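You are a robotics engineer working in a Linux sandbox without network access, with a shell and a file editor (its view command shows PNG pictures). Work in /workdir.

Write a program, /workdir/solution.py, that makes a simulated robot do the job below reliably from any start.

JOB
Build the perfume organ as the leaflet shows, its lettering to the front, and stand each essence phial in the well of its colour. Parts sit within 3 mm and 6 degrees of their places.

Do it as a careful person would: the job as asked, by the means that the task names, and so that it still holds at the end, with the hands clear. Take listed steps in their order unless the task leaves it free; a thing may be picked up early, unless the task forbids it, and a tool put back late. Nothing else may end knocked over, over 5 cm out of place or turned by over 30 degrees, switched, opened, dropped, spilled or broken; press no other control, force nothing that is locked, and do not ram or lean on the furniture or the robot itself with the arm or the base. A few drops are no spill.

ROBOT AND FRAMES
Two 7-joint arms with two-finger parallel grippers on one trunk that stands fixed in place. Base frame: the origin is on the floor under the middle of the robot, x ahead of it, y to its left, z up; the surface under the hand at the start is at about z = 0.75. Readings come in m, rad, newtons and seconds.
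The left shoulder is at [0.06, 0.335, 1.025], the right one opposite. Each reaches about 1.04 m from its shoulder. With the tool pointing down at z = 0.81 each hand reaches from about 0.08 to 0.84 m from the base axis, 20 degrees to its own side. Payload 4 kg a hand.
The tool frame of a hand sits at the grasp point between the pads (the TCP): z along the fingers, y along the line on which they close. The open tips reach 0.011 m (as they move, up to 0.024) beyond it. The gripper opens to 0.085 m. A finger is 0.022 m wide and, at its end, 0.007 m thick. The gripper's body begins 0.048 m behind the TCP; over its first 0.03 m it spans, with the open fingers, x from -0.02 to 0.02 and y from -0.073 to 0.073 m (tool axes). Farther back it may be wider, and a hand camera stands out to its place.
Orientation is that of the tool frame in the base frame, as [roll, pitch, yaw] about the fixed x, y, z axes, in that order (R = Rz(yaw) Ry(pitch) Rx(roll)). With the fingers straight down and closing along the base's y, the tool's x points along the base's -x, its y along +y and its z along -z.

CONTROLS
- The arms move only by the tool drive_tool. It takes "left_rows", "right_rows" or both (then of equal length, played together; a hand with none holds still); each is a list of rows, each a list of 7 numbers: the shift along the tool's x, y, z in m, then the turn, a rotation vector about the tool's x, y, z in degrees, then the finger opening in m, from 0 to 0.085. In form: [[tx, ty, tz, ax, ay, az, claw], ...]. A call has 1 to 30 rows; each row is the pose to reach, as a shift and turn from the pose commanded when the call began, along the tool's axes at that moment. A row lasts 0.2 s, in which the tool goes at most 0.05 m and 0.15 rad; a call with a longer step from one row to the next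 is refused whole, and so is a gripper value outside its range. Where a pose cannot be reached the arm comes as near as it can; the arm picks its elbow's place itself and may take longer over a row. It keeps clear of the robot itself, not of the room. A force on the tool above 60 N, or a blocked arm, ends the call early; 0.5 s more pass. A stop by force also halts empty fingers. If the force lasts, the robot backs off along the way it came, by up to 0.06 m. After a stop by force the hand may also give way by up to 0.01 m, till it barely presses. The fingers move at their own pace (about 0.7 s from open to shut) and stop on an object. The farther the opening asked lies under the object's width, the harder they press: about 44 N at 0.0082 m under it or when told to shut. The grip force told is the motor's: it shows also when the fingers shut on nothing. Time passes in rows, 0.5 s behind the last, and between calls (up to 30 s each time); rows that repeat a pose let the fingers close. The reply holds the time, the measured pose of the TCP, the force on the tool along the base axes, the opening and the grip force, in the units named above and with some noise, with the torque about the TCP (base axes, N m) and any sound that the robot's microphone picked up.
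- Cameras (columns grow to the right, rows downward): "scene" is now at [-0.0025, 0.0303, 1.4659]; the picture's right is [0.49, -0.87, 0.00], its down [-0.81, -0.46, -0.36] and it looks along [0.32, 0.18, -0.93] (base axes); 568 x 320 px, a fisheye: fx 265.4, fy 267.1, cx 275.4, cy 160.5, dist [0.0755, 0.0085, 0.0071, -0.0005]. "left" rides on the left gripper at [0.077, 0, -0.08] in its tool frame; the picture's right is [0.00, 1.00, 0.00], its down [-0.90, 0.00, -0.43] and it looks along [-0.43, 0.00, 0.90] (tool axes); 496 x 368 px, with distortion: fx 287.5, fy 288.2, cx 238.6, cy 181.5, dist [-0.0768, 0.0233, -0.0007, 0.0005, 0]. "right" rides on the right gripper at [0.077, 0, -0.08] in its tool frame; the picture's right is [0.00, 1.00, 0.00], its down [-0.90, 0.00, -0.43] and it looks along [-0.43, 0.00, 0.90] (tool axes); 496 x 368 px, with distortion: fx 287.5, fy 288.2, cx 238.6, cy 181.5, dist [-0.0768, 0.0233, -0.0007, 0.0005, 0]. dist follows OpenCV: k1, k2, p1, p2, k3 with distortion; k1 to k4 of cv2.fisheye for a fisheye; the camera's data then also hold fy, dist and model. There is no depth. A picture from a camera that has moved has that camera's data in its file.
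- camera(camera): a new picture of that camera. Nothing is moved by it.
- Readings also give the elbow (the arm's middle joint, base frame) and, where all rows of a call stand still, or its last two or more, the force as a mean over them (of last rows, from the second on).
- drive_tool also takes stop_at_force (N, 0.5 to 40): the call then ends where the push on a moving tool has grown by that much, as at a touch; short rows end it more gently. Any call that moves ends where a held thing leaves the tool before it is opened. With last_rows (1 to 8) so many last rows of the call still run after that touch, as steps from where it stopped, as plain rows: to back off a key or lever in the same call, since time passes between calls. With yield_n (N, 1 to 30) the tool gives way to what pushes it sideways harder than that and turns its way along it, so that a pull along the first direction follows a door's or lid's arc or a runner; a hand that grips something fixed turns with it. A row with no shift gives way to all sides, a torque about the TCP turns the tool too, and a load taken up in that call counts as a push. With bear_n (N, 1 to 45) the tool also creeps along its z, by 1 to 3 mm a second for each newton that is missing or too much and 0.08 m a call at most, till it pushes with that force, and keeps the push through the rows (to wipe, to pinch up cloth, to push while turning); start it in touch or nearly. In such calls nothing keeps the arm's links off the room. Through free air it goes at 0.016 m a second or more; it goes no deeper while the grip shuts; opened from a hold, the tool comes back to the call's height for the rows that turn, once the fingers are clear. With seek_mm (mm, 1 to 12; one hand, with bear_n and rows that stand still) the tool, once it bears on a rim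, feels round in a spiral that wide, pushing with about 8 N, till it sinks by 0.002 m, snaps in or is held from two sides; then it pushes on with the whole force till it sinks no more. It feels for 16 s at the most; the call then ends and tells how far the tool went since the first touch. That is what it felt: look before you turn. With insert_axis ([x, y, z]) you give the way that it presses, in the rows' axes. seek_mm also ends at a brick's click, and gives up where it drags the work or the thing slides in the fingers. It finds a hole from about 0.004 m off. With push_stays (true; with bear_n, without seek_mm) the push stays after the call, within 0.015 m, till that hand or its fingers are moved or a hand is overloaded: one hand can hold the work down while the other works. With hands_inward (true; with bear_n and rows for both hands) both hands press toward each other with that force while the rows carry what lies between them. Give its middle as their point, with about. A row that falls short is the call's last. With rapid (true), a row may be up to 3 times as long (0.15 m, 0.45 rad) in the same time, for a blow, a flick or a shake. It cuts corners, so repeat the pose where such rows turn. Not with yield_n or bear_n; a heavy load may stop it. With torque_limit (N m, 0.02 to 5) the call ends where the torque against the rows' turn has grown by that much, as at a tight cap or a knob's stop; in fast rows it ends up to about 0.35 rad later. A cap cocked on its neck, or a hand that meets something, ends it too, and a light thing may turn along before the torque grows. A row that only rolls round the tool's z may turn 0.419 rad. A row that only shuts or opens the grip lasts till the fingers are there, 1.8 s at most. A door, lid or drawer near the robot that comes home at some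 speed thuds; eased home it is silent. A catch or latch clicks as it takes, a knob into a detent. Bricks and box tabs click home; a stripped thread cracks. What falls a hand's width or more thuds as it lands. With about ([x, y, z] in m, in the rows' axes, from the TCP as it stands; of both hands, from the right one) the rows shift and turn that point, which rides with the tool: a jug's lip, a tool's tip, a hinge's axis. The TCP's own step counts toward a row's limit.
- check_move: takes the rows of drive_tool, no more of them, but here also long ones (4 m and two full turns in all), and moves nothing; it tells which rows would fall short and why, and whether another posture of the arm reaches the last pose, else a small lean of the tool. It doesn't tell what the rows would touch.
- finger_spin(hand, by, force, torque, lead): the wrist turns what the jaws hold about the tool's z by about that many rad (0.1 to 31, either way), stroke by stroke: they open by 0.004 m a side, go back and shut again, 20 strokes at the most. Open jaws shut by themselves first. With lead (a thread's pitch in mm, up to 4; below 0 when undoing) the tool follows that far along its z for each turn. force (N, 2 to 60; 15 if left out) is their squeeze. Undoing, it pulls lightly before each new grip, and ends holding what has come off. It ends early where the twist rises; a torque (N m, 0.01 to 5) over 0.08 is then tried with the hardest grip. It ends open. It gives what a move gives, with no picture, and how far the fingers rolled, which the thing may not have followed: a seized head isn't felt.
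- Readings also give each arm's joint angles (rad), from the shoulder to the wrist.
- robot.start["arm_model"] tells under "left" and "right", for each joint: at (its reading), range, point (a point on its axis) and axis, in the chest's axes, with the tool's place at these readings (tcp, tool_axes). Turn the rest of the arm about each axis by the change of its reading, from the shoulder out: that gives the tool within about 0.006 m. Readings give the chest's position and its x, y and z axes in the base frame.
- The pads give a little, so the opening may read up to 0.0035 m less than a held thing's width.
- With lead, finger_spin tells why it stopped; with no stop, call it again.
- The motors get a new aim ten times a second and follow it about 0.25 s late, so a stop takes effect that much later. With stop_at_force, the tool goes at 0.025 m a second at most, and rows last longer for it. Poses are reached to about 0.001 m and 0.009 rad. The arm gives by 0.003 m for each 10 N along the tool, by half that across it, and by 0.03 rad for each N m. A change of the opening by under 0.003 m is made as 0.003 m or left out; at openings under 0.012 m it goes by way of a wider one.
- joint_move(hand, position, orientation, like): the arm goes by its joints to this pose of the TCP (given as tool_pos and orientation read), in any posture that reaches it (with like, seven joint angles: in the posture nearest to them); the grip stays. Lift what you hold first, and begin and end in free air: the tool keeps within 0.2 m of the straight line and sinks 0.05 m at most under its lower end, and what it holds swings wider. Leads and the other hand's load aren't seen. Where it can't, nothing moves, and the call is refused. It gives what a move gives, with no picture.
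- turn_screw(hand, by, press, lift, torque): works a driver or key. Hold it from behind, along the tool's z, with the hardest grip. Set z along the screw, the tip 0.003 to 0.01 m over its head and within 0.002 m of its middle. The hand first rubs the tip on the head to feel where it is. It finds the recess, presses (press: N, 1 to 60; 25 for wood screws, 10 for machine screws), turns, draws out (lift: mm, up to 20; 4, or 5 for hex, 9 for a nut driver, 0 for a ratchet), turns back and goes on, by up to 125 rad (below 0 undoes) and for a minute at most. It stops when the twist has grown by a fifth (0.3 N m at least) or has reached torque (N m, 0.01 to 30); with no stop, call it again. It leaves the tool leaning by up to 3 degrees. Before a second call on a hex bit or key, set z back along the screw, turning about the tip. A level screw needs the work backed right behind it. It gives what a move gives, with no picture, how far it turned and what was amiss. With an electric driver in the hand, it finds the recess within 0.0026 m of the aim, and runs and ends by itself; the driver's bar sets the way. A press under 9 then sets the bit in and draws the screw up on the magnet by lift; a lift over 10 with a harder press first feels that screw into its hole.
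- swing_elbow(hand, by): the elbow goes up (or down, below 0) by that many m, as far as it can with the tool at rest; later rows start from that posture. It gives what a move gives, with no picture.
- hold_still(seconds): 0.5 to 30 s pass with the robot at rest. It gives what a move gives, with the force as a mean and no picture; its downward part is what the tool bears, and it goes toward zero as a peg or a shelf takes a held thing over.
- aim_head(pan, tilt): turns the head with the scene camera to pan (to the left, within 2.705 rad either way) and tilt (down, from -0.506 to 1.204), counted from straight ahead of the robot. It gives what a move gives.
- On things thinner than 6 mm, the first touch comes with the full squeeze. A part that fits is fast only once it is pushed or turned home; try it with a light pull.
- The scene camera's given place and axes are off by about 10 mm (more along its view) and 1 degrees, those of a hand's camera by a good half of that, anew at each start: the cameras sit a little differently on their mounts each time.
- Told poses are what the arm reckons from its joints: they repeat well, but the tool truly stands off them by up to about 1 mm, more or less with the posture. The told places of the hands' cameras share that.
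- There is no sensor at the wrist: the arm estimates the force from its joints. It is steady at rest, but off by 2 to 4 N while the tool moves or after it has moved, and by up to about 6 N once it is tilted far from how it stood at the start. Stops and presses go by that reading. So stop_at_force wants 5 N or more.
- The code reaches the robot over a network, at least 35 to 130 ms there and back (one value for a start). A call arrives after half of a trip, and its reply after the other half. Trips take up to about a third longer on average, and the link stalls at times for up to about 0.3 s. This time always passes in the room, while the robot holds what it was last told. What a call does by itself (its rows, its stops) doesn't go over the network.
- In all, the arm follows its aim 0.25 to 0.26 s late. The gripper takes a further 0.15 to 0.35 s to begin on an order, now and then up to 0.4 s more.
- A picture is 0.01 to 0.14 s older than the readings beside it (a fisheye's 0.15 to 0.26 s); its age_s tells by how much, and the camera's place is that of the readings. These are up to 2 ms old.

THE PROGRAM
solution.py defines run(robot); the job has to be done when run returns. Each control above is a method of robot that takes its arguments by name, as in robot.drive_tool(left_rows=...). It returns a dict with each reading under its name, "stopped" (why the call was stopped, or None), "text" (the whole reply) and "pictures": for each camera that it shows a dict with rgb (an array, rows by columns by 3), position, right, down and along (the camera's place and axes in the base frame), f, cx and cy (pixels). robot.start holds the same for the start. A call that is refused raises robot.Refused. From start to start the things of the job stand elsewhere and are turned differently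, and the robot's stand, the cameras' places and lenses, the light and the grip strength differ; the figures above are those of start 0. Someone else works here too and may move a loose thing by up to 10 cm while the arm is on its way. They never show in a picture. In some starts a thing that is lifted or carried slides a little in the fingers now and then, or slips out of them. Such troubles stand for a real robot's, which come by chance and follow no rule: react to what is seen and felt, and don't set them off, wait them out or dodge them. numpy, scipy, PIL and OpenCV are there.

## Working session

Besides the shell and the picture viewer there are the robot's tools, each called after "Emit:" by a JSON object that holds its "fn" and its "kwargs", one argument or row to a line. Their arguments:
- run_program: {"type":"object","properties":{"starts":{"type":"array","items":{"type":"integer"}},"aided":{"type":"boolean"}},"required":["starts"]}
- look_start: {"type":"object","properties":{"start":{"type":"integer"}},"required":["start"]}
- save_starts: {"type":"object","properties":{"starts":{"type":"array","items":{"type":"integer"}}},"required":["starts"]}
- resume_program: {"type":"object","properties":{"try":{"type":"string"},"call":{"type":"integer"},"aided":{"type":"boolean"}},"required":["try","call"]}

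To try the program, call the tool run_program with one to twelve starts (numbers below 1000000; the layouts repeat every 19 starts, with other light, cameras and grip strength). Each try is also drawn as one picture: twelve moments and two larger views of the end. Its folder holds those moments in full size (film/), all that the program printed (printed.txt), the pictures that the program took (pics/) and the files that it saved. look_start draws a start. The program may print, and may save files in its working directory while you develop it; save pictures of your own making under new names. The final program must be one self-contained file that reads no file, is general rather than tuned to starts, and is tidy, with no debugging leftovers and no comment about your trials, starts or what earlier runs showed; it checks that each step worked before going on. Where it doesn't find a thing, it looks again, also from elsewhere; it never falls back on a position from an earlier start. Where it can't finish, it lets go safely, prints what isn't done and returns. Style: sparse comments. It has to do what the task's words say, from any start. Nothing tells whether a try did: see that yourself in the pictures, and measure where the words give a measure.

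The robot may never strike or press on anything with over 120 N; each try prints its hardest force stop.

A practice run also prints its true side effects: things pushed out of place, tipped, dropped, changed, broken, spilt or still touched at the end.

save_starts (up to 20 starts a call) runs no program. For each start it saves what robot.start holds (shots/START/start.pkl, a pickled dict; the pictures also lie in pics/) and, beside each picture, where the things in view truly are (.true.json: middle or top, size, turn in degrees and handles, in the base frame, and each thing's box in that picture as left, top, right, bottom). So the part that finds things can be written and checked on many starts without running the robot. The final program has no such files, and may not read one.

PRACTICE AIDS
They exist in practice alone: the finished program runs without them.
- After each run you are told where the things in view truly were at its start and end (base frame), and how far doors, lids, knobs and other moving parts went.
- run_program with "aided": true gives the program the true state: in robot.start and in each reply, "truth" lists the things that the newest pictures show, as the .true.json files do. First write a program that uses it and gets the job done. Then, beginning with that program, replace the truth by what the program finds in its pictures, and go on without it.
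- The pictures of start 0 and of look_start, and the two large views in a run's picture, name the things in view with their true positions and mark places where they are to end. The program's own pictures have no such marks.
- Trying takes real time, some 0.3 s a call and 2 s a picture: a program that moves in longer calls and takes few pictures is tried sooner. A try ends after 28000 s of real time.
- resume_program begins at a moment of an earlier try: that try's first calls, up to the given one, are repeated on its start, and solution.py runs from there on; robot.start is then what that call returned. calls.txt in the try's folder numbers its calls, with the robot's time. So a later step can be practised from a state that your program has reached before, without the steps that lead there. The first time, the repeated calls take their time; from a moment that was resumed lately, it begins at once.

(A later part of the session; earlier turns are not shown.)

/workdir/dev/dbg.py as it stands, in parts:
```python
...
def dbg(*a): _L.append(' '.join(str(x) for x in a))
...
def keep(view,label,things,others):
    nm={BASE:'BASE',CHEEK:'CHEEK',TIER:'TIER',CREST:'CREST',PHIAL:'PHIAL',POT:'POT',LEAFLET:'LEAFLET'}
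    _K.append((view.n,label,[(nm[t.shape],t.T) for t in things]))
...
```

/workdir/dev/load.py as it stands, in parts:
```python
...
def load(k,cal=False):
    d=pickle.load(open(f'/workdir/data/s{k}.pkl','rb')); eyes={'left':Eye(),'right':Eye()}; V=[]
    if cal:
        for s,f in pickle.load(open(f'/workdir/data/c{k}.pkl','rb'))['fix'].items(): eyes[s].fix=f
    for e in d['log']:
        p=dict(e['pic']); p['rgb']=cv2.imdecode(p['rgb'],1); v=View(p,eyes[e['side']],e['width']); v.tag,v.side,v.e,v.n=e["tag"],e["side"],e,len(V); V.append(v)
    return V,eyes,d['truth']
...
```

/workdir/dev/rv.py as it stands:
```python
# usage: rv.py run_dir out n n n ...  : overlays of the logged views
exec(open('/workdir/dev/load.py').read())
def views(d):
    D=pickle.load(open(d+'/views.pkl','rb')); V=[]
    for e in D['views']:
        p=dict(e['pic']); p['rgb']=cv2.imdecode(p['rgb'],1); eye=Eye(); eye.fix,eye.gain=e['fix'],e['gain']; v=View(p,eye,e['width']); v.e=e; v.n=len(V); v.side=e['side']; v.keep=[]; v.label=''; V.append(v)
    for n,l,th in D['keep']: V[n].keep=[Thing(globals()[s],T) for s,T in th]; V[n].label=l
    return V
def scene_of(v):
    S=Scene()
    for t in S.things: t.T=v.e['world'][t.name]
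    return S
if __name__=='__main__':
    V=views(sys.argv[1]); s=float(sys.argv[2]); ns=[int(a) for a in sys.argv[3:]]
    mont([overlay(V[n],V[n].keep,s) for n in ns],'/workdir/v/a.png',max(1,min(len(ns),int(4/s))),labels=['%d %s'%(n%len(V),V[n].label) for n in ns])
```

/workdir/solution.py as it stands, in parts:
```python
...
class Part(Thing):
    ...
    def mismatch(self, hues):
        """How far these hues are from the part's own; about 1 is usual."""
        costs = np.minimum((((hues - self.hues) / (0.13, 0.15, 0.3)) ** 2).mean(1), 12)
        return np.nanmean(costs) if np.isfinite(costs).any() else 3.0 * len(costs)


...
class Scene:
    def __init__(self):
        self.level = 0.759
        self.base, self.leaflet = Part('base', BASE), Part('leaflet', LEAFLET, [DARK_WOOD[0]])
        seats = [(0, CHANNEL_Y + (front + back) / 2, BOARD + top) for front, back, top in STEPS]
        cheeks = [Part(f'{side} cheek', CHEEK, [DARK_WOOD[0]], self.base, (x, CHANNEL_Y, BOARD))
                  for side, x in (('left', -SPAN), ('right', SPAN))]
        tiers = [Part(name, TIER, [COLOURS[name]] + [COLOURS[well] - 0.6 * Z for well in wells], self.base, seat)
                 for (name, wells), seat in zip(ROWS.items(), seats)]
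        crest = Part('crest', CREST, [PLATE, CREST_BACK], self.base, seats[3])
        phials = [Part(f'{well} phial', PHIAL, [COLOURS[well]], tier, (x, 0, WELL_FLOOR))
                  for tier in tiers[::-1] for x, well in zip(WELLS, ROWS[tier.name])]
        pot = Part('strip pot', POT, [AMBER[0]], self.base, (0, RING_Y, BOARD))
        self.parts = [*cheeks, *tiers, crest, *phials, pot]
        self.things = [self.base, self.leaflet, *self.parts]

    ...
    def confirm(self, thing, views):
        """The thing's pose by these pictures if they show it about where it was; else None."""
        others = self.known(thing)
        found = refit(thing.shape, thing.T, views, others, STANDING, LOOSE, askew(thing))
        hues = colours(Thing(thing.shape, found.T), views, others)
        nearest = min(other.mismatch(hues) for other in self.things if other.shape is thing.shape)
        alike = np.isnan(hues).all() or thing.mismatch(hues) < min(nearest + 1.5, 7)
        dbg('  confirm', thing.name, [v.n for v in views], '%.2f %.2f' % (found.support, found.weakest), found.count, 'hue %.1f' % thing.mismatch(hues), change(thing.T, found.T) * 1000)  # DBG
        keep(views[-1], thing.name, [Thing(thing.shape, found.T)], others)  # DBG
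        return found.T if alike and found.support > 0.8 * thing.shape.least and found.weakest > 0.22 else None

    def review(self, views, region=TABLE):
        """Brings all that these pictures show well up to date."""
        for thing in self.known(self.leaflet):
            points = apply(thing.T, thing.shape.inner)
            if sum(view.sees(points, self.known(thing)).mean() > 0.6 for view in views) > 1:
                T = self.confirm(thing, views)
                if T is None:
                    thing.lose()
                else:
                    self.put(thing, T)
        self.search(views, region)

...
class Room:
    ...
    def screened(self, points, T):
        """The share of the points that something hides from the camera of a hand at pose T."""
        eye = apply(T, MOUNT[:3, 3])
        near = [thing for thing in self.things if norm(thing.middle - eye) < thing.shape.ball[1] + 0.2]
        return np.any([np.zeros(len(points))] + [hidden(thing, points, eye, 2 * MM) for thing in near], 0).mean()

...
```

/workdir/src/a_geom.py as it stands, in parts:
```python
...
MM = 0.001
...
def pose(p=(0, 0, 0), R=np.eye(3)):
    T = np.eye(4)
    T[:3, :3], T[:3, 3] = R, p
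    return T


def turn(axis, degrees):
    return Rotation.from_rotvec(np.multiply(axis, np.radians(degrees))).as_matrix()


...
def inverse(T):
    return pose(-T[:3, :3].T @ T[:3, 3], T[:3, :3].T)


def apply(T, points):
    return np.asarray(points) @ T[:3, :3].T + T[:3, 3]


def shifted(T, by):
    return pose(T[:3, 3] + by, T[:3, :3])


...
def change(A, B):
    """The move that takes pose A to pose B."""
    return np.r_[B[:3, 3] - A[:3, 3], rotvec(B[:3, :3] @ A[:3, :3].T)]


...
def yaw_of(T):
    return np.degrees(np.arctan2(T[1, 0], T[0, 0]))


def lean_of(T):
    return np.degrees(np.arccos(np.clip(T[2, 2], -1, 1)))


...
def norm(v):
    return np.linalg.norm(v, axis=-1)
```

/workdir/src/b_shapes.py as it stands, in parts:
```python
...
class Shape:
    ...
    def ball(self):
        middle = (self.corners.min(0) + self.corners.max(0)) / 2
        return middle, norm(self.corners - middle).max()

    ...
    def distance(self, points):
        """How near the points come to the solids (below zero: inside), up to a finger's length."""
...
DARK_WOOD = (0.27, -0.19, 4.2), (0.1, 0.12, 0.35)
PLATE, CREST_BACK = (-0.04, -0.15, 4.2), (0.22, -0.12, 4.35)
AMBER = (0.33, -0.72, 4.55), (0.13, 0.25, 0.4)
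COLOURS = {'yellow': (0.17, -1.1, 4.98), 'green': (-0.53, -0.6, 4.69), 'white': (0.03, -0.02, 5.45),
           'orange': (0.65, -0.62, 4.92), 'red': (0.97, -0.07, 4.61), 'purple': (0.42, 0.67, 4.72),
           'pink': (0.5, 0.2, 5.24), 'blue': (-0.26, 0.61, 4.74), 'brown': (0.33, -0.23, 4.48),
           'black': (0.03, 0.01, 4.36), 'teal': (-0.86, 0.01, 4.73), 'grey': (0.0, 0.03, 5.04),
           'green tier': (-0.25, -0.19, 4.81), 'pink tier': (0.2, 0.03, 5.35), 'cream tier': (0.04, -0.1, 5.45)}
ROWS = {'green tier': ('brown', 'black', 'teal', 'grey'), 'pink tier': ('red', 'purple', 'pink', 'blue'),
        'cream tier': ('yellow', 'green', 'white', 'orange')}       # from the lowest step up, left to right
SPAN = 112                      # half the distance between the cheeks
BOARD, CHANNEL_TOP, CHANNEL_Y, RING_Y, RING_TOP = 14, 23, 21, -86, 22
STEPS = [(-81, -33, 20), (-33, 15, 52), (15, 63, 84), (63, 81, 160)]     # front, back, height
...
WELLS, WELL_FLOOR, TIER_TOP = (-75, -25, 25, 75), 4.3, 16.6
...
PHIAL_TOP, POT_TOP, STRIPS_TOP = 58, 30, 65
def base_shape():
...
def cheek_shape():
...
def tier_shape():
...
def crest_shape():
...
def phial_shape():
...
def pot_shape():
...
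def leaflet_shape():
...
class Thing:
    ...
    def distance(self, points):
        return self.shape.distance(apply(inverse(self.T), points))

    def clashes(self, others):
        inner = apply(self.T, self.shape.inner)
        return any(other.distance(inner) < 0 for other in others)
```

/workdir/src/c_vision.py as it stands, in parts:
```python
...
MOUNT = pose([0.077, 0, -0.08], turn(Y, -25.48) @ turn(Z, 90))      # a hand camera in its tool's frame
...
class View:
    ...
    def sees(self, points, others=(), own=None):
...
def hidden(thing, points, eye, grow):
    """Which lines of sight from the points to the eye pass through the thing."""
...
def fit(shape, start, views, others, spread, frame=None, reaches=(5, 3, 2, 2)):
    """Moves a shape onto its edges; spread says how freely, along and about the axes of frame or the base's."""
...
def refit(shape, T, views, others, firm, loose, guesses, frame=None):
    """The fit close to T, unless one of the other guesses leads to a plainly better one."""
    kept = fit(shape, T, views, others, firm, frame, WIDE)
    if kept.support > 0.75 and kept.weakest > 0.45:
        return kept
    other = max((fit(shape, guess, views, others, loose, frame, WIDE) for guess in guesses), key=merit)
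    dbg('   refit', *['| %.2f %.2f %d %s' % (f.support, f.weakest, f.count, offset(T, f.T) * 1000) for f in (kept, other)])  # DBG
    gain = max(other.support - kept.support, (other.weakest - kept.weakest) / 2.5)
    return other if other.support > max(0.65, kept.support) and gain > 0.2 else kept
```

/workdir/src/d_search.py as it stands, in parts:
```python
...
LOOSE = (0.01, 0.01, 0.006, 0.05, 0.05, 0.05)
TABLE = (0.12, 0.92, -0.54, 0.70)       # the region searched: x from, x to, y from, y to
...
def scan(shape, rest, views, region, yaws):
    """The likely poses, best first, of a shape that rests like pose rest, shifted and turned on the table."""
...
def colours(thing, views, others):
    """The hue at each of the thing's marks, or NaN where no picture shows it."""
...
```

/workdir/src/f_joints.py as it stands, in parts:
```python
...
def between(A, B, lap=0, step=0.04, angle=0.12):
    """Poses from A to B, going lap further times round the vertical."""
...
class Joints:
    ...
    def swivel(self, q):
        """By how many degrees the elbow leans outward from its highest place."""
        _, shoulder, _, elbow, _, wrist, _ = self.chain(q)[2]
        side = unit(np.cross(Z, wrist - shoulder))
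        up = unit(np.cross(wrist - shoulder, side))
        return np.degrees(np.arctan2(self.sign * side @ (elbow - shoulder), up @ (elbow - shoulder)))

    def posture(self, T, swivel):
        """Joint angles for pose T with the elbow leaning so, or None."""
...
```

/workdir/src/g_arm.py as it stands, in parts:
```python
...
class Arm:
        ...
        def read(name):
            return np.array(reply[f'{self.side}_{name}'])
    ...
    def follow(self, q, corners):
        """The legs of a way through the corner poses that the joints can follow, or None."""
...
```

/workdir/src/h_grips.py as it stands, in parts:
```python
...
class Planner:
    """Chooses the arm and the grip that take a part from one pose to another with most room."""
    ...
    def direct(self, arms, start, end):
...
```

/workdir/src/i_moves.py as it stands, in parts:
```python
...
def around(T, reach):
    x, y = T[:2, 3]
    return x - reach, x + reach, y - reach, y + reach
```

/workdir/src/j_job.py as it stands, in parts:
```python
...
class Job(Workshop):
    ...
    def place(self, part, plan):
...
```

View /workdir/v/a.png

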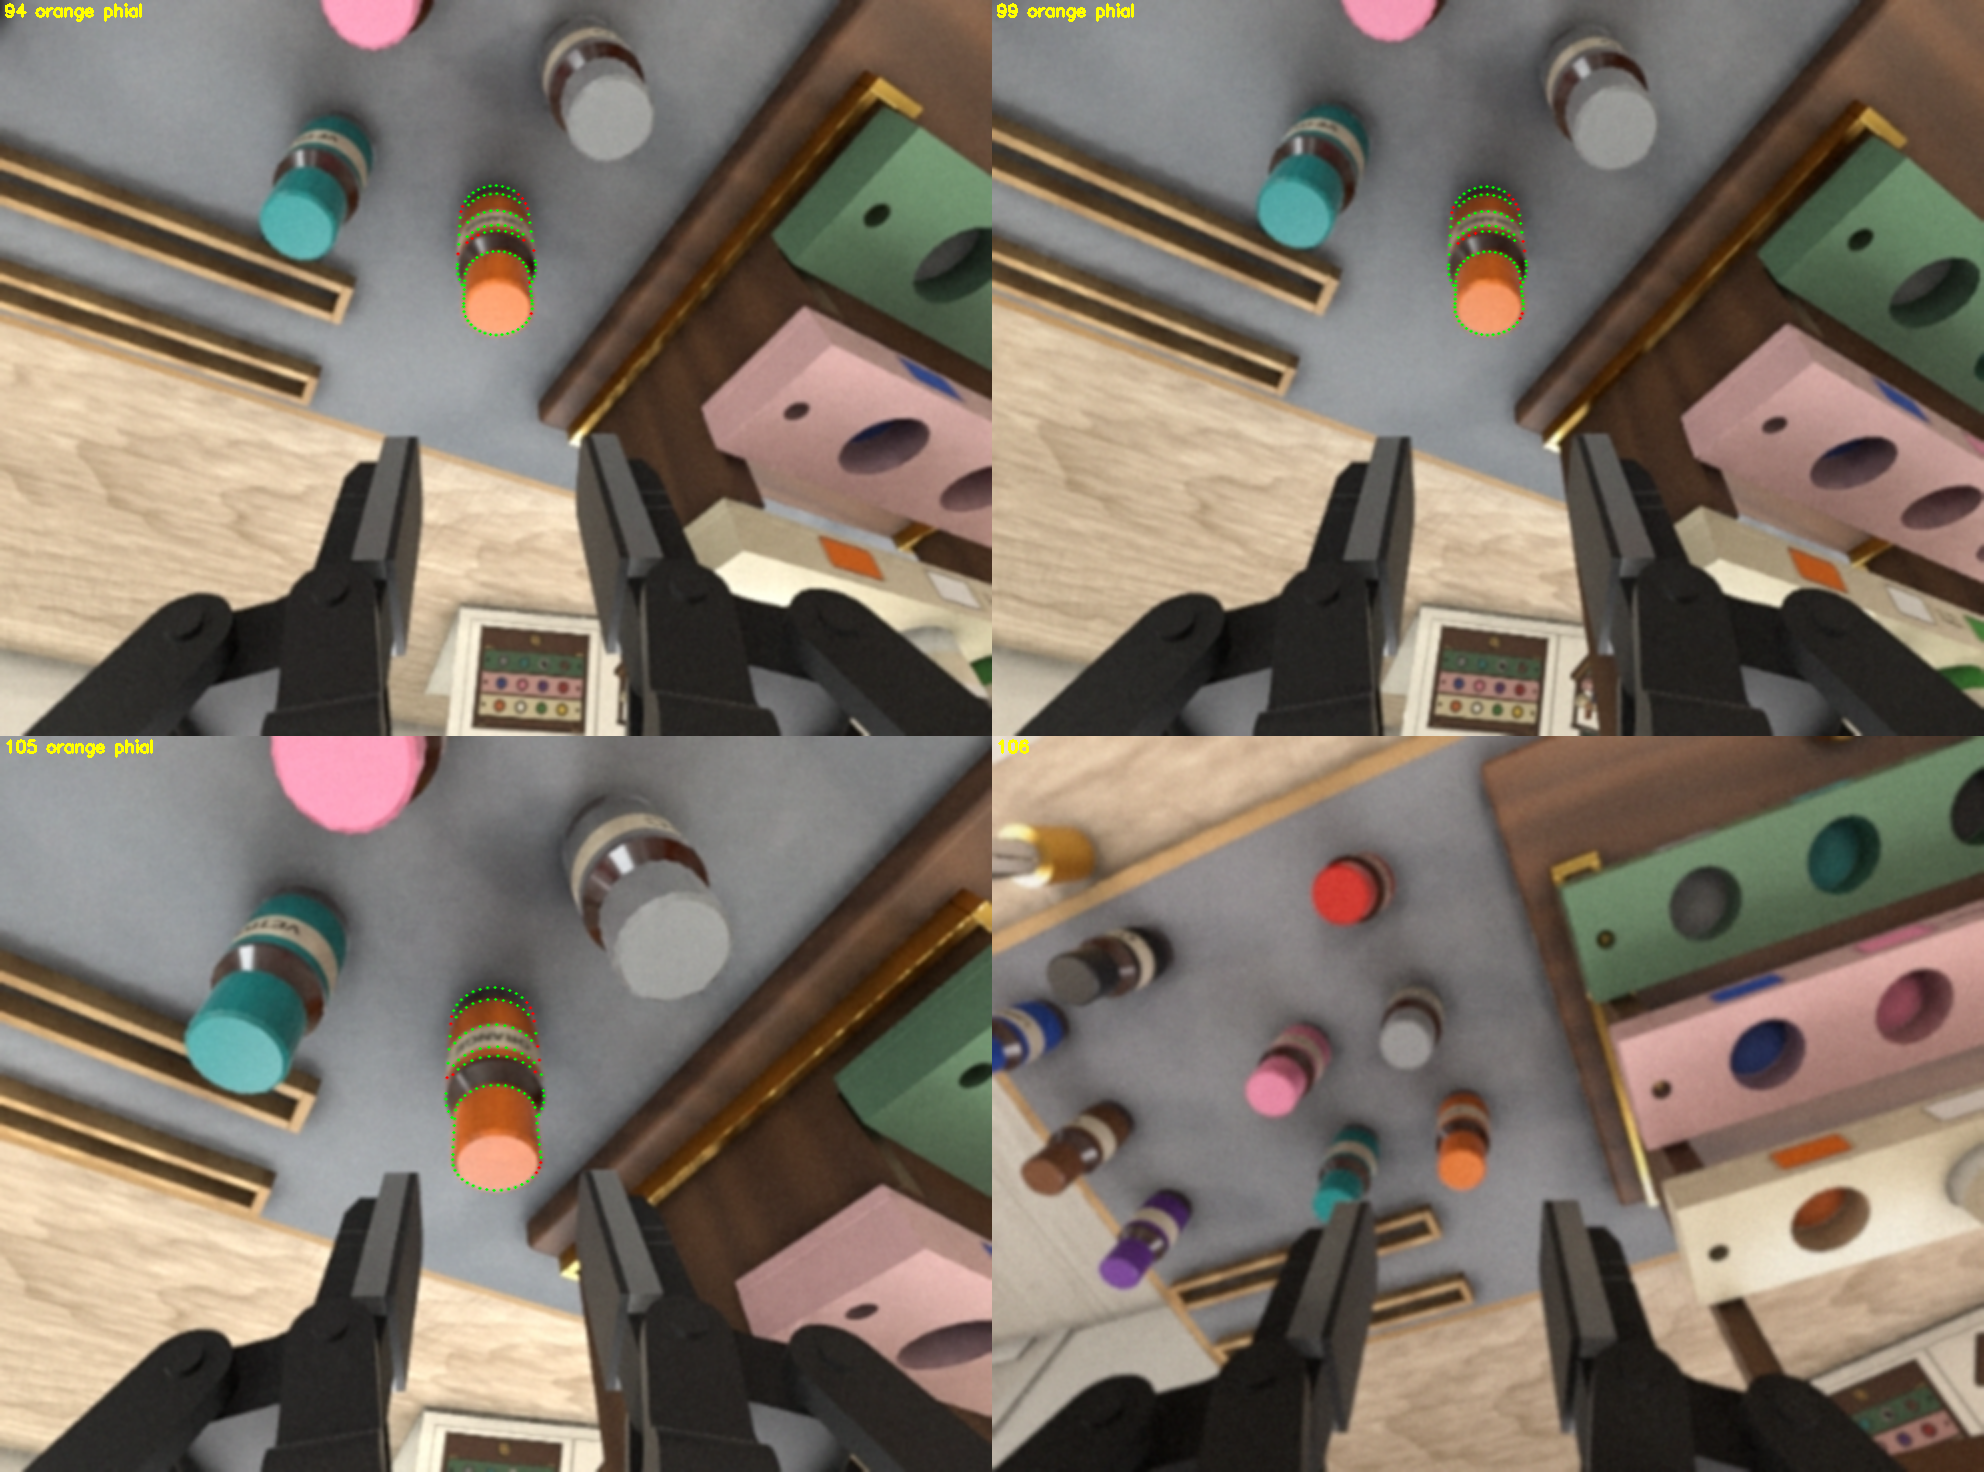

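```bash
cd /workdir; ls shots | head -30 | tr '\n' ' '; cat dev/t_plan.py | head -30; cat > dev/t_route.py <<'EOF'
exec(open('/workdir/dev/rv.py').read().split("if __name__")[0])
V=views('/workdir/runs/015_start24')
class R: start=pickle.load(open('/workdir/shots/5/start.pkl','rb'))
for n in (76,92):
    v=V[n]; J=Job(R); J.scene=scene_of(v); S=J.scene; S.level=S.base.T[2,3]
    arm=[a for a in J.arms if a.side==v.side][0]
    part=[p for p in S.parts if p.name==v.label][0]
    plan=Planner(S,part).direct([arm],part.T,part.home)
    print(v.label,v.side,'q',v.e['q'],'swivel',arm.joints.swivel(v.e['q']),'range',arm.joints.range.T)
    A=shifted(v.tool,.03*Z); B=shifted(plan.place@plan.grip.T,.052*Z)
    print(A[:3,3],yaw_of(A)+180,B[:3,3],yaw_of(B)+180,A[2,2],plan.cost)
    for top in (1.0,1.06):
        q=v.e['q']
        a,b=(shifted(T,Z*max(top-T[2,3],0)) for T in (A,B))
        for P,Q in zip([A,a,b],[a,b,B]):
            for T in between(P,Q):
                q,room=arm.joints.follow(q,[T])
            print(top,q,'%.2f'%room,'%.0f'%arm.joints.swivel(q))
EOF
python3 dev/t_route.py
```

```text
0 1 10 11 12 13 14 15 16 17 18 2 3 4 5 6 7 8 9 exec(open('dev/load.py').read())
class R_: pass
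for k in [int(a) for a in sys.argv[1:]] or STARTS:
    S=world(k); rb=R_(); rb.start=pickle.load(open(f'shots/{k%19}/start.pkl','rb')); arms=[Arm(rb,'right'),Arm(rb,'left')]; o=[]; t0=time.time()
    for p in S.parts:
        if p.T is None: o.append(p.name+':?'); p.T=p.home; continue
        b=Planner(S,p).direct(arms,p.T,p.home)
        if b:
            T=inverse(S.base.T)@b.place@b.grip.T; tilt=np.degrees(np.arcsin(-b.grip.T[2,0]))
            o.append('%s%s%d@%d/%.0f%s'%(p.name[:2],b.arm.side[0].upper(),round(tilt),round(wrap(yaw_of(T)+180)/30),b.cost,'n' if b.grip.opening-b.grip.width<.01 else ''))
        else: o.append(p.name.upper()+':NONE')
        p.T=p.home
    print(k,'%.0fs'%(time.time()-t0),*o,flush=True)
green phial left q [ 0.65  0.96 -0.44  1.18  0.28  0.85 -2.69] swivel 21.828523285785863 range [[-3.05 -2.2  -3.05  0.03 -3.05 -2.04 -3.05]
 [ 3.05  2.2   3.05  2.53  3.05  2.04  3.05]]
[ 0.46 -0.21  0.85] 274.53753991054435 [0.54 0.13 0.98] 0.07191982653463924 -0.9651376400592481 3.1227016989969685
1.0 [ 0.67  0.81 -0.49  0.88  0.23  1.27 -2.67] 0.38 23
1.0 [ 0.43  0.39 -0.05  1.55  0.16  0.97 -3.69] -1.00 2
1.0 [ 0.44  0.41 -0.04  1.6   0.17  0.91 -3.71] -1.00 2
1.06 [ 0.71  0.81 -0.48  0.69  0.23  1.46 -2.66] 0.39 24
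1.06 [ 0.4   0.35 -0.1   1.41  0.17  1.15 -3.68] -1.00 3
1.06 [ 0.4   0.41 -0.09  1.59  0.2   0.91 -3.73] -1.00 3
orange phial right q [ 0.04  0.9  -0.58  1.38  0.24  1.1  -1.17] swivel 26.540672098142345 range [[-3.05 -2.2  -3.05  0.03 -3.05 -2.04 -3.05]
 [ 3.05  2.2   3.05  2.53  3.05  2.04  3.05]]
[ 0.52 -0.1   0.86] 145.75050505554 [0.54 0.02 0.98] 359.72775524080976 -0.9664875559657785 2.4856989145419957
1.0 [ 0.04  0.72 -0.63  1.12  0.16  1.51 -1.18] 0.53 26
1.0 [ 0.79  0.58  0.12  1.23  0.11  1.13 -3.88] -1.00 -4
1.0 [ 0.79  0.6   0.12  1.28  0.11  1.07 -3.88] -1.00 -4
1.06 [ 0.06  0.7  -0.64  0.96  0.15  1.69 -1.19] 0.36 27
1.06 [ 0.73  0.56  0.03  1.08  0.16  1.3  -3.88] -1.00 -0
1.06 [ 0.74  0.6   0.03  1.27  0.17  1.08 -3.93] -1.00 -0
```

```bash
cd /workdir; cat >> dev/t_route.py <<'EOF'
    print('laps')
    for top in (1.0,1.06):
      for lap in (1,-1):
        a,b=(shifted(T,Z*max(top-T[2,3],0)) for T in (A,B))
        q,room=arm.joints.follow(v.e['q'],between(A,a))
        for i,T in enumerate(between(a,b,lap)):
            q,room=arm.joints.follow(q,[T])
            if room<0.06: break
        print(top,lap,i,len(between(a,b,lap)),q,'%.2f'%room,'%.0f'%arm.joints.swivel(q))
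    print('posture at end',arm.joints.posture(B,30))
EOF
python3 dev/t_route.py | grep -A5 laps; python3 - <<'EOF'
exec(open('/workdir/dev/rv.py').read().split("if __name__")[0])
class R: start=pickle.load(open('/workdir/shots/5/start.pkl','rb'))
J=Job(R); A={a.side:a for a in J.arms}
for d in ('015_start19','015_start20','015_start24'):
    V=pickle.load(open('/workdir/runs/'+d+'/views.pkl','rb'))['views']
    print(d,' '.join('%s%.0f'%(v['side'][0],A[v['side']].joints.swivel(v['q'])) for v in V[::3]))
EOF
```

```text
laps
1.0 1 2 65 [ 0.71  0.74 -0.38  1.    0.23  1.18 -3.03] 0.02 17
1.0 -1 15 40 [ 0.58  1.07 -0.75  0.38  0.5   2.   -0.62] 0.05 43
1.06 1 2 65 [ 0.73  0.73 -0.39  0.83  0.23  1.36 -3.02] 0.03 18
1.06 -1 9 40 [ 0.64  1.03 -0.66  0.23  0.32  2.   -1.35] 0.04 40
posture at end [-0.11  0.58 -0.92  1.57  0.71  1.08  2.15]
--
laps
1.0 1 31 32 [ 0.2   0.87 -1.21  1.2   1.05  1.47  1.86] 0.57 53
1.0 -1 15 74 [ 0.38  0.4  -0.15  1.54  0.04  0.94 -3.03] 0.02 4
1.06 1 7 32 [ 0.29  0.88 -0.73  0.61  0.45  2.   -0.39] 0.04 37
1.06 -1 15 74 [ 0.34  0.37 -0.21  1.4   0.06  1.12 -3.05] 0.00 6
posture at end [ 0.34  0.71 -0.75  1.25  0.72  1.23  2.01]
015_start19 r30 r23 r43 r8 l12 l50 l21 l21 r9 r55 r35 r54 r36 r49 l47 l39 l50 l40 r45 r46 l47 l46 l18 r36 r37 r31 r55 r27 r56 l43 l68 l14 l29 l7 l19 r29 r61 l21 l47 r8 r57 r23 r58 r20 r58 r26 r57 l32 l63 r40 r60
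015_start20 r30 r23 r40 r9 l56 l41 l21 l22 r13 r60 r42 r25 r42 r29 l12 l52 l50 l18 l6 l36 l4 l31 r22 r18 r15 r17 r7 r17 r14 r20 r8 r16 r15 r18 r15 r21 r7 r20 r13 r16 r11 r17 r21 r19 r16 r21 r26 r18
015_start24 r6 r5 r33 r-4 l55 l40 l19 l20 r26 r66 r15 r34 r13 r28 l38 l37 l42 l38 l34 l40 l42 l44 l26 l27 l14 l22 r42 r55 l57 l66 r27 r28 r37 l54 r16 l54 r11
```

```bash
cd /workdir; cat runs/015_start20/printed.txt | head -20; python3 - <<'EOF'
import pickle,numpy as np
np.set_printoptions(precision=3,suppress=True)
for d in ('19','20','21','24'):
    C=pickle.load(open(f'/workdir/runs/015_start{d}/views.pkl','rb'))['calls']
    print(d,[(c[0],c[3][:70]) for c in C if c[3] and 'force' not in c[3] and 'push' not in c[3]][:8], 'joint moves',[c[0] for c in C if c[1]=='joint_move'])
EOF
grep -B3 -A3 TROUBLE runs/015_start20/log.txt | grep -v refit | cut -c1-150; tail -5 runs/015_start20/calls.txt | cut -c1-300
```

```text
the right arm stopped: fell short
calls 444 sim 730.1 pics 144 real 431
19 [] joint moves [35, 154, 196, 281]
20 [(440, 'stopped in row 3 (right hand): it sank and bears again, or is held fro')] joint moves [25, 29]
21 [(151, 'stopped in row 6 (left hand): the held thing left the tool; the comman')] joint moves [35, 112, 185, 205, 207, 247, 267, 269, 309, 314, 318, 333, 335, 375, 395, 397]
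24 [] joint moves [25, 29, 59, 69, 197, 234, 242, 297]
 SEEK [ 0.7 -0.3  0.5  0.6  2.5  6.1] [ 2.6 -1.1  5. ] fell short
  confirm right cheek [39] 0.93 0.85 164 hue 0.3 [-0.1  0.8 -0.3  1.5  0.  10.1]
green tier left 1.5 call 105
TROUBLE 106 ('the right arm stopped: fell short',) [ 419.7  559.7 1120. ] None
green tier left 1.6 call 106
  confirm green tier [40] 0.98 0.97 219 hue 0.2 [ 0.  -0.7 -0.5  1.1  0.1  0.9]
  confirm green tier [41] 0.97 0.95 188 hue 0.3 [ 0.2  0.   0.3  1.7 -0.  -0. ]
440 722.8 s drive_tool
441 723.9 s drive_tool
442 725.7 s drive_tool
443 725.7 s camera
444 730.1 s drive_tool
```

```bash
cd /workdir; python3 - <<'EOF'
import pickle,numpy as np
np.set_printoptions(precision=3,suppress=True,linewidth=200)
D=pickle.load(open(f'/workdir/runs/015_start20/views.pkl','rb')); C=D['calls']
for c in C[101:109]: print(c[:4],c[4][3:])
print(D['views'][39]['q'])
C=pickle.load(open(f'/workdir/runs/015_start21/views.pkl','rb'))['calls']
for c in C[140:153]: print(c[:4],c[4][:3])
EOF
grep -v refit runs/015_start21/log.txt | sed -n '/^pink tier/,+14p' | cut -c1-150 | head -30
```

```text
(102, 'drive_tool', 232.9, None) [[0.4364, 0.1081, 0.8593], 0.0099, [2.6, -1.1, 5.0]]
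(103, 'drive_tool', 234.5, None) [[0.4364, 0.108, 0.8593], 0.024, [0.3, 1.0, 0.0]]
(104, 'drive_tool', 236.2, None) [[0.4324, 0.11, 0.926], 0.024, [0.9, 0.9, 0.6]]
(105, 'camera', None, None) [None, None, None]
(106, 'drive_tool', 241.1, None) [[0.4147, -0.5594, 1.1174], 0.024, [0.2, 0.4, -0.3]]
(107, 'drive_tool', 245.1, None) [[0.4144, -0.5589, 1.1174], 0.024, [1.1, 0.0, 1.2]]
(108, 'drive_tool', 246.4, None) [[0.4145, -0.5589, 1.1174], 0.024, [1.3, 0.0, 1.2]]
(109, 'camera', None, None) [None, None, None]
[ 0.536  0.908 -0.614  0.983  0.29   1.463 -1.136]
(141, 'drive_tool', 264.1, None) [[0.4492, 0.3433, 0.8072], 0.0581, [-1.4, -1.7, 1.0]]
(142, 'camera', None, None) [None, None, None]
(143, 'drive_tool', 266.4, None) [[0.45, 0.3444, 0.7855], 0.0581, [1.2, -1.3, 1.6]]
(144, 'camera', None, None) [None, None, None]
(145, 'drive_tool', 268.2, None) [[0.4502, 0.3444, 0.786], 0.0441, [1.0, -0.9, 2.4]]
(146, 'drive_tool', 269.6, None) [[0.4497, 0.3442, 0.8162], 0.0441, [0.7, 0.8, -0.5]]
(147, 'drive_tool', 273.6, None) [[0.4001, 0.0512, 0.9032], 0.0441, [1.3, -1.0, 1.4]]
(148, 'drive_tool', 274.5, None) [[0.4, 0.0524, 0.8881], 0.0441, [1.9, -1.5, 1.7]]
(149, 'camera', None, None) [None, None, None]
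(150, 'drive_tool', 275.4, None) [[0.4, 0.0529, 0.8903], 0.0441, [1.4, -2.5, 1.4]]
(151, 'drive_tool', 277.0, 'stopped in row 6 (left hand): the held thing left the tool; the commanded pose is now the measured one') [[0.4, 0.0535, 0.8745], 0.0269, [0.2, -0.8, 2.1]]
(152, 'drive_tool', 280.2, None) [[0.351, 0.0355, 0.9499], 0.0, [-1.6, -0.4, -0.5]]
(153, 'camera', None, None) [None, None, None]
pink tier left 1.2 call 137
  confirm pink tier [52] 1.00 1.00 219 hue 0.1 [ 0.4 -0.  -0.2 -2.3 -0.1 -0.7]
  confirm pink tier [53] 1.00 1.00 190 hue 0.2 [-0.   0.3  0.1  0.  -0.1 -0.2]
  confirm pink tier [54] 1.00 1.00 151 hue 0.2 [-0.3 -0.1 -0.1  0.9 -0.1  0.4]
 grip 44.1 [ 1.  -0.9  2.4]
 SLID 55 1.00 1.00 141 [ 0.1  0.1  5.8  0.  -2.5 -1.6]
 seat 1.00 65 [0.2 0.7 0.  0.  0.1 3.9]
TROUBLE 151 ('the pink tier slipped out of the fingers',) [401.   53.9 873.6] stopped in row 6 (left hand): the held thing left the tool; the commande
  confirm right cheek [56, 57, 58, 59] 0.64 0.59 539 hue 0.1 [-0.5 -0.3 -1.5  0.7 -2.9  2.1]
  confirm green tier [56, 57, 58, 59] 0.85 0.81 690 hue 0.5 [ 0.  -1.   0.2 -0.2  0.2 -3. ]
  confirm red phial [56, 57, 58, 59] 0.89 0.83 124 hue 0.0 [ 1.   0.5 -0.2 -2.8  0.9  0. ]
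  confirm grey phial [56, 57, 58, 59] 0.78 0.74 158 hue 0.0 [ 0.9  0.4 -0.3 -1.4 -0.4  0. ]
  confirm strip pot [56, 57, 58, 59] 0.89 0.78 91 hue 1.4 [ 0.3  0.8 -0.4 -0.2 -0.2 -0. ]
 sweep for ['pink tier']
  confirm base [60, 61, 62, 63, 64, 65, 66, 67, 68, 69, 70, 71] 0.81 0.74 746 hue 0.0 [-1.  -0.3 -1.1  0.9  2.1 -3.6]
```

```bash
cd /workdir; for d in runs/*; do s=$(cat $d/printed.txt $d/log.txt 2>/dev/null | grep -c -i "slipped\|left the tool"); l=$(cat $d/log.txt 2>/dev/null | grep -c SLID); n=$(wc -l < $d/calls.txt); echo -n "$(basename $d):$n/$s/$l "; done; echo; grep -h -B8 SLID runs/01[0-5]*/log.txt | grep -E "call [0-9]+$|SLID" | cut -c1-100 | head -40
```

```text
002_start0:12/0/0 003_start1:/0/0 004_start0:138/0/0 005_start0:67/0/0 007_start19:80/0/0 007_start22:76/0/0 008_start19:89/0/0 008_start22:89/0/0 008_start30:90/0/0 009_start39:90/0/0 009_start40:90/0/0 009_start42:89/0/0 009_start44:90/0/0 009_start46:90/0/0 009_start47:90/0/0 009_start48:90/0/0 009_start50:90/0/0 009_start51:90/0/0 009_start52:87/0/0 009_start54:90/0/0 009_start56:90/0/0 010_start4:/0/0 011_start30:123/0/0 012_start19:155/0/0 012_start30:557/0/0 013_start0:82/0/0 014_start19:310/0/9 014_start20:197/0/0 015_start19:491/0/0 015_start20:444/0/2 015_start21:403/2/1 015_start24:352/0/1 
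crest left 1.3 call 172
 SLID
yellow phial left 2.1 call 210
 SLID
green phial left 2.1 call 230
 SLID
 SLID
 SLID
 SLID
 SLID
 SLID
 SLID
green tier left 1.5 call 105
green tier left 1.6 call 106
 SLID 43 1.00 1.00 142 [ 0.2  0.  10.   0.1  2.7 -2. ]
pink tier left 3.7 call 126
 SLID 49 1.00 1.00 139 [ 0.   0.   5.5  0.   0.  -1.5]
pink tier left 1.2 call 137
 SLID 55 1.00 1.00 141 [ 0.1  0.1  5.8  0.  -2.5 -1.6]
yellow phial left 3.8 call 202
 SLID 72 0.97 0.89 32 [  2.5  -0.   -2.2  -0.  -41.6  -0. ]bash: runs/003_start1/calls.txt: No such file or directory
bash: runs/010_start4/calls.txt: No such file or directory
```

```bash
cd /workdir; cp -r src dev/src_v15; cat > src/e_scene.py <<'EOF'

# ---------------------------------------------------------------- what stands where

BASE, CHEEK, TIER, CREST = base_shape(), cheek_shape(), tier_shape(), crest_shape()
PHIAL, POT, LEAFLET = phial_shape(), pot_shape(), leaflet_shape()
SHAPES = (BASE, LEAFLET, CHEEK, TIER, CREST, PHIAL, POT)
STANDING = (0.004, 0.004, 0.001, 0.004, 0.004, 0.03)
FLAT = (0.004, 0.004, 0.003, 0.0005, 0.0005, 0.03)
HALF_TURN = pose(R=turn(Z, 180))
MAT = 0.009                     # how far the mat under the base stands above the table
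LEDGES = 0.0185 + 0.016 * np.arange(7)      # about these heights the organ has faces that things can land on


class Part(Thing):
    """A thing of the job: the hues of its marks, its seat on another part, and what must be in place before it."""

    def __init__(self, name, shape, hues=(), on=None, seat=(0, 0, 0), needs=()):
        super().__init__(shape, None, name)
        self.last = None        # where it stood before it went missing
        self.hues, self.on, self.seat, self.needs = np.reshape(hues, (-1, 3)), on, pose(np.array(seat) * MM), needs

    @property
    def home(self):
        return self.on.T @ self.seat

    @property
    def ready(self):
        return self.on is not None and self.on.T is not None and all(part.placed for part in self.needs)

    @property
    def placed(self):
        if self.on is None or self.T is None or self.on.T is None:
            return False
        D = inverse(self.home) @ self.T
        return norm(D[:3, 3]) < 3 * MM and lean_of(D) < 4.5 and (abs(yaw_of(D)) < 4.5 or not self.shape.period)

    def mismatch(self, hues):
        """How far these hues are from the part's own; about 1 is usual."""
        costs = np.minimum((((hues - self.hues) / (0.13, 0.15, 0.3)) ** 2).mean(1), 12)
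        return np.nanmean(costs) if np.isfinite(costs).any() else 3.0 * len(costs)


def askew(shape, T):
    """Poses near T, with one end or side raised."""
    size = np.ptp(shape.corners, axis=0)
    turns = [turn(axis, sign * min(np.degrees(0.01 / length), 8)) for axis, length in ((X, size[1]), (Y, size[0]))
             for sign in (-1, 1)]
    return [T, shifted(T, 0.01 * Z)] + [shifted(T @ pose(R=R), up * Z) for R in turns for up in (0, 0.005)]


class Scene:
    def __init__(self):
        self.level = 0.759
        self.base, self.leaflet = Part('base', BASE), Part('leaflet', LEAFLET, [DARK_WOOD[0]])
        seats = [(0, CHANNEL_Y + (front + back) / 2, BOARD + top) for front, back, top in STEPS]
        cheeks = [Part(f'{side} cheek', CHEEK, [DARK_WOOD[0]], self.base, (x, CHANNEL_Y, BOARD))
                  for side, x in (('left', -SPAN), ('right', SPAN))]
        tiers = [Part(name, TIER, [COLOURS[name]] + [COLOURS[well] - 0.6 * Z for well in wells], self.base, seat, cheeks)
                 for (name, wells), seat in zip(ROWS.items(), seats)]
        crest = Part('crest', CREST, [PLATE, CREST_BACK], self.base, seats[3], cheeks)
        phials = [Part(f'{well} phial', PHIAL, [COLOURS[well]], tier, (x, 0, WELL_FLOOR), [tier])
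                  for tier in tiers[::-1] for x, well in zip(WELLS, ROWS[tier.name])]
        pot = Part('strip pot', POT, [AMBER[0]], self.base, (0, RING_Y, BOARD))
        self.steps = [cheeks, *([tier] for tier in tiers), [crest], phials, [pot]]
        self.parts = [part for step in self.steps for part in step]
        self.things = [self.base, self.leaflet, *self.parts]

    def known(self, *but):
        return [thing for thing in self.things if thing.T is not None and thing not in but]

    def missing(self, shape=None):
        return [thing for thing in self.things if thing.T is None and shape in (None, thing.shape)]

    def bears(self, part):
        return any(other.placed and part in other.needs for other in self.parts)

    def put(self, thing, T):
        """Gives a thing a new pose, or None if it is gone; what is seated on it goes along."""
        for part in self.parts:
            if part.on is thing and part.placed:
                self.put(part, None if T is None else T @ inverse(thing.T) @ part.T)
        thing.T, thing.last = T, thing.T

    def shown(self, thing, view):
        return view.sees(apply(thing.T, thing.shape.inner), self.known(thing)).mean() > 0.6

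    def confirm(self, thing, views, hands=()):
        """The thing's pose by these pictures if they show it about where it was; else None."""
        others = self.known(thing) + list(hands)
        found = refit(thing.shape, thing.T, views, others, STANDING, LOOSE, askew(thing.shape, thing.T))
        hues = colours(Thing(thing.shape, found.T), views, others)
        alike = found.support > 0.62 or np.isnan(hues).all() or thing.mismatch(hues) < 6
        dbg('  confirm', thing.name, [v.n for v in views], '%.2f %.2f' % (found.support, found.weakest), found.count, 'hue %.1f' % thing.mismatch(hues), change(thing.T, found.T) * 1000)  # DBG
        keep(views[-1], thing.name, [Thing(thing.shape, found.T)], others)  # DBG
        return found.T if alike and found.support > 0.8 * thing.shape.least and found.weakest > 0.22 else None

    def review(self, views, region=TABLE):
        """Brings all that these pictures show well up to date."""
        for thing in self.things:
            buried = thing.shape is CHEEK and self.bears(thing)
            if thing.T is not None and thing is not self.leaflet and not buried:
                if sum(self.shown(thing, view) for view in views) > 1:
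                    self.put(thing, self.confirm(thing, views))
        self.search(views, region)

    def search(self, views, region=TABLE):
        """Looks for all missing things: first standing on the table or in a seat, then as they may have fallen."""
        table = self.level - MAT / 2
        for shape in SHAPES:
            if self.missing(shape):
                self.name(shape, self.in_seats(shape, views) + self.resting(shape, shape.rests[0], table, views, region), views)
        for shape in SHAPES[2:]:
            if self.missing(shape):
                fits = [f for rest in shape.rests[1:] for f in self.resting(shape, rest, table, views, region)]
                if self.base.T is not None and self.name(shape, fits, views, trial=True) < len(self.missing(shape)):
                    fits += [f for rest in shape.rests for up in LEDGES
                             for f in self.resting(shape, rest, self.level + up, views, around(self.base.T, 0.15))]
                self.name(shape, fits, views)

    def in_seats(self, shape, views):
        known = self.known()
        return [refit(shape, part.home, views, known, STANDING, LOOSE, askew(shape, part.home))
                for part in self.parts if part.shape is shape and part.ready and not part.placed]

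    def resting(self, shape, rest, z, views, region):
        """Fits of the shape where it may rest like this at about height z."""
        known, fits, R = self.known(), [], rest[:3, :3]
        yaws = range(0, max(shape.period, 1), 2) if R[2, 2] > 0 else range(0, 360, 2 if shape.period else 6)
        poses = scan(shape, shifted(rest, z * Z), views, region, yaws)
        free = (T for T in poses if not Thing(shape, shifted(T, MAT / 2 * Z)).clashes(known))
        for T in itertools.islice(free, len(self.missing(shape)) + (6 if z < self.level else 2)):
            found = max((fit(shape, shifted(T, Z * up), views, known, LOOSE) for up in (-MAT / 2, MAT / 2)),
                        key=lambda f: f.support)
            flat = turn(Z, yaw_of(found.T[:3, :3] @ R.T)) @ R
            flat = fit(shape, pose(Thing(shape, found.T).middle - flat @ shape.ball[0], flat), views, known, FLAT)
            fits.append(flat if flat.support > found.support - 0.05 else found)
        return fits

    def name(self, shape, fits, views, trial=False):
        """Tells by the colours which fit is which missing part, and which way round; returns how many are plain."""
        wanted, known, chosen = self.missing(shape), self.known(), {}
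        for found in sorted(fits, key=merit, reverse=True):
            thing = Thing(shape, found.T)
            if found.support > shape.least and found.count > 30 and not thing.clashes(known + list(chosen)):
                chosen[thing] = found.support
        costs, poses, plain = np.zeros((len(wanted), len(chosen))), {}, 0
        for j, thing in enumerate(chosen):
            others = known + [other for other in chosen if other is not thing]
            ways = [thing.T, thing.T @ HALF_TURN][:1 + (shape.period == 180)]
            hues = [colours(Thing(shape, T), views, others) for T in ways]
            for i, part in enumerate(wanted):
                cost = [part.mismatch(seen) for seen in hues]
                costs[i, j], poses[i, j] = min(cost), ways[np.argmin(cost)]
                if len(cost) > 1 and np.ptp(cost) < 0.8:
                    costs[i, j] = np.inf
        for i, j in zip(*linear_sum_assignment(np.minimum(costs, 2.5) + 0.1 * np.arange(len(chosen)))):
            if costs[i, j] < 2.5:
                plain += list(chosen.values())[j] > 0.68
                if not trial:
                    wanted[i].T = poses[i, j]
                    dbg('  found', wanted[i].name, '%.2f hue %.1f lean %.0f' % (list(chosen.values())[j], costs[i, j], lean_of(poses[i, j])), poses[i, j][:3, 3] * 1000)  # DBG
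        return plain


class Room:
    """The known things, and where the missing ones last stood, as obstacles."""

    def __init__(self, scene, *but, hands=()):
        ghosts = [Thing(thing.shape, thing.last) for thing in scene.missing() if thing.last is not None]
        self.things = scene.known(*but) + ghosts + list(hands)
        self.cloud = np.vstack([np.zeros((0, 3))] + [apply(thing.T, thing.shape.skin) for thing in self.things])
        unseen = ghosts + [Thing(thing.shape, shifted(thing.shape.rests[0], scene.level * Z)) for thing in scene.missing()]
        self.floor = max([scene.level + STRIPS_TOP * MM] + [apply(thing.T, thing.shape.corners)[:, 2].max() for thing in unseen])

    def gap(self, shape, T):
        return shape.distance(apply(inverse(T), self.cloud))

    def screened(self, points, T):
        """The share of the points that something hides from the camera of a hand at pose T."""
        eye = apply(T, MOUNT[:3, 3])
        near = [thing for thing in self.things if norm(thing.middle - eye) < thing.shape.ball[1] + 0.2]
        return np.any([np.zeros(len(points))] + [hidden(thing, points, eye, 2 * MM) for thing in near], 0).mean()

    def leeway(self, shape, T):
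        """The gap, also to whatever may have come to stand on the table unseen."""
        return min(apply(T, shape.corners)[:, 2].min() - self.floor, self.gap(shape, T))
EOF
cat dev/t_search.py; cat dev/sub.py
```

```text
exec(open('dev/load.py').read())
for k in [int(a) for a in sys.argv[1:]] or STARTS:
    V,eyes,tr,c=loadn(k); views=[v for v in V if v.tag!='close']
    S=Scene(); S.base.T=c['base']['right']; t0=time.time(); S.search(views)
    o=[]
    for p in S.known():
        m=[t for t in tr.values() if t['name'].split()[0]==p.name.split()[0] and t['name'].split()[-1]==p.name.split()[-1] or 'cheek' in t['name'] and 'cheek' in p.name]
        if m:
            e=min(norm(np.array(t['centre'][:2])-p.middle[:2]) for t in m); dy=wrap(yaw_of(p.T)-m[0]['yaw']) if p.shape.period else 0
            if e>.003 or abs(dy)>2: o.append('%s e%.0f dy%.0f'%(p.name,e*1000,dy))
    cr=S.parts[5]; hs=colours(cr,views,S.known(cr)) if cr.T is not None else None
    print(k,'%.0fs'%(time.time()-t0),'missing',[p.name for p in S.missing()],'bad',o,{n:round(float(x),1) for n,x in S.cost.items() if x>1},'crest',hs.ravel() if hs is not None else None,cr.T is not None and (int(yaw_of(cr.T)),int(lean_of(cr.T))),flush=True)
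    pickle.dump({p.name:p.T for p in S.things},open(f'data/w{k}.pkl','wb'))
def sub(f,*pairs):
    f='/workdir/src/'+f if not f.startswith(('/','dev/')) else f
    s=open(f).read()
    for a,b in zip(pairs[::2],pairs[1::2]):
        assert s.count(a)==1,(f,a,s.count(a)); s=s.replace(a,b)
    open(f,'w').write(s)
```

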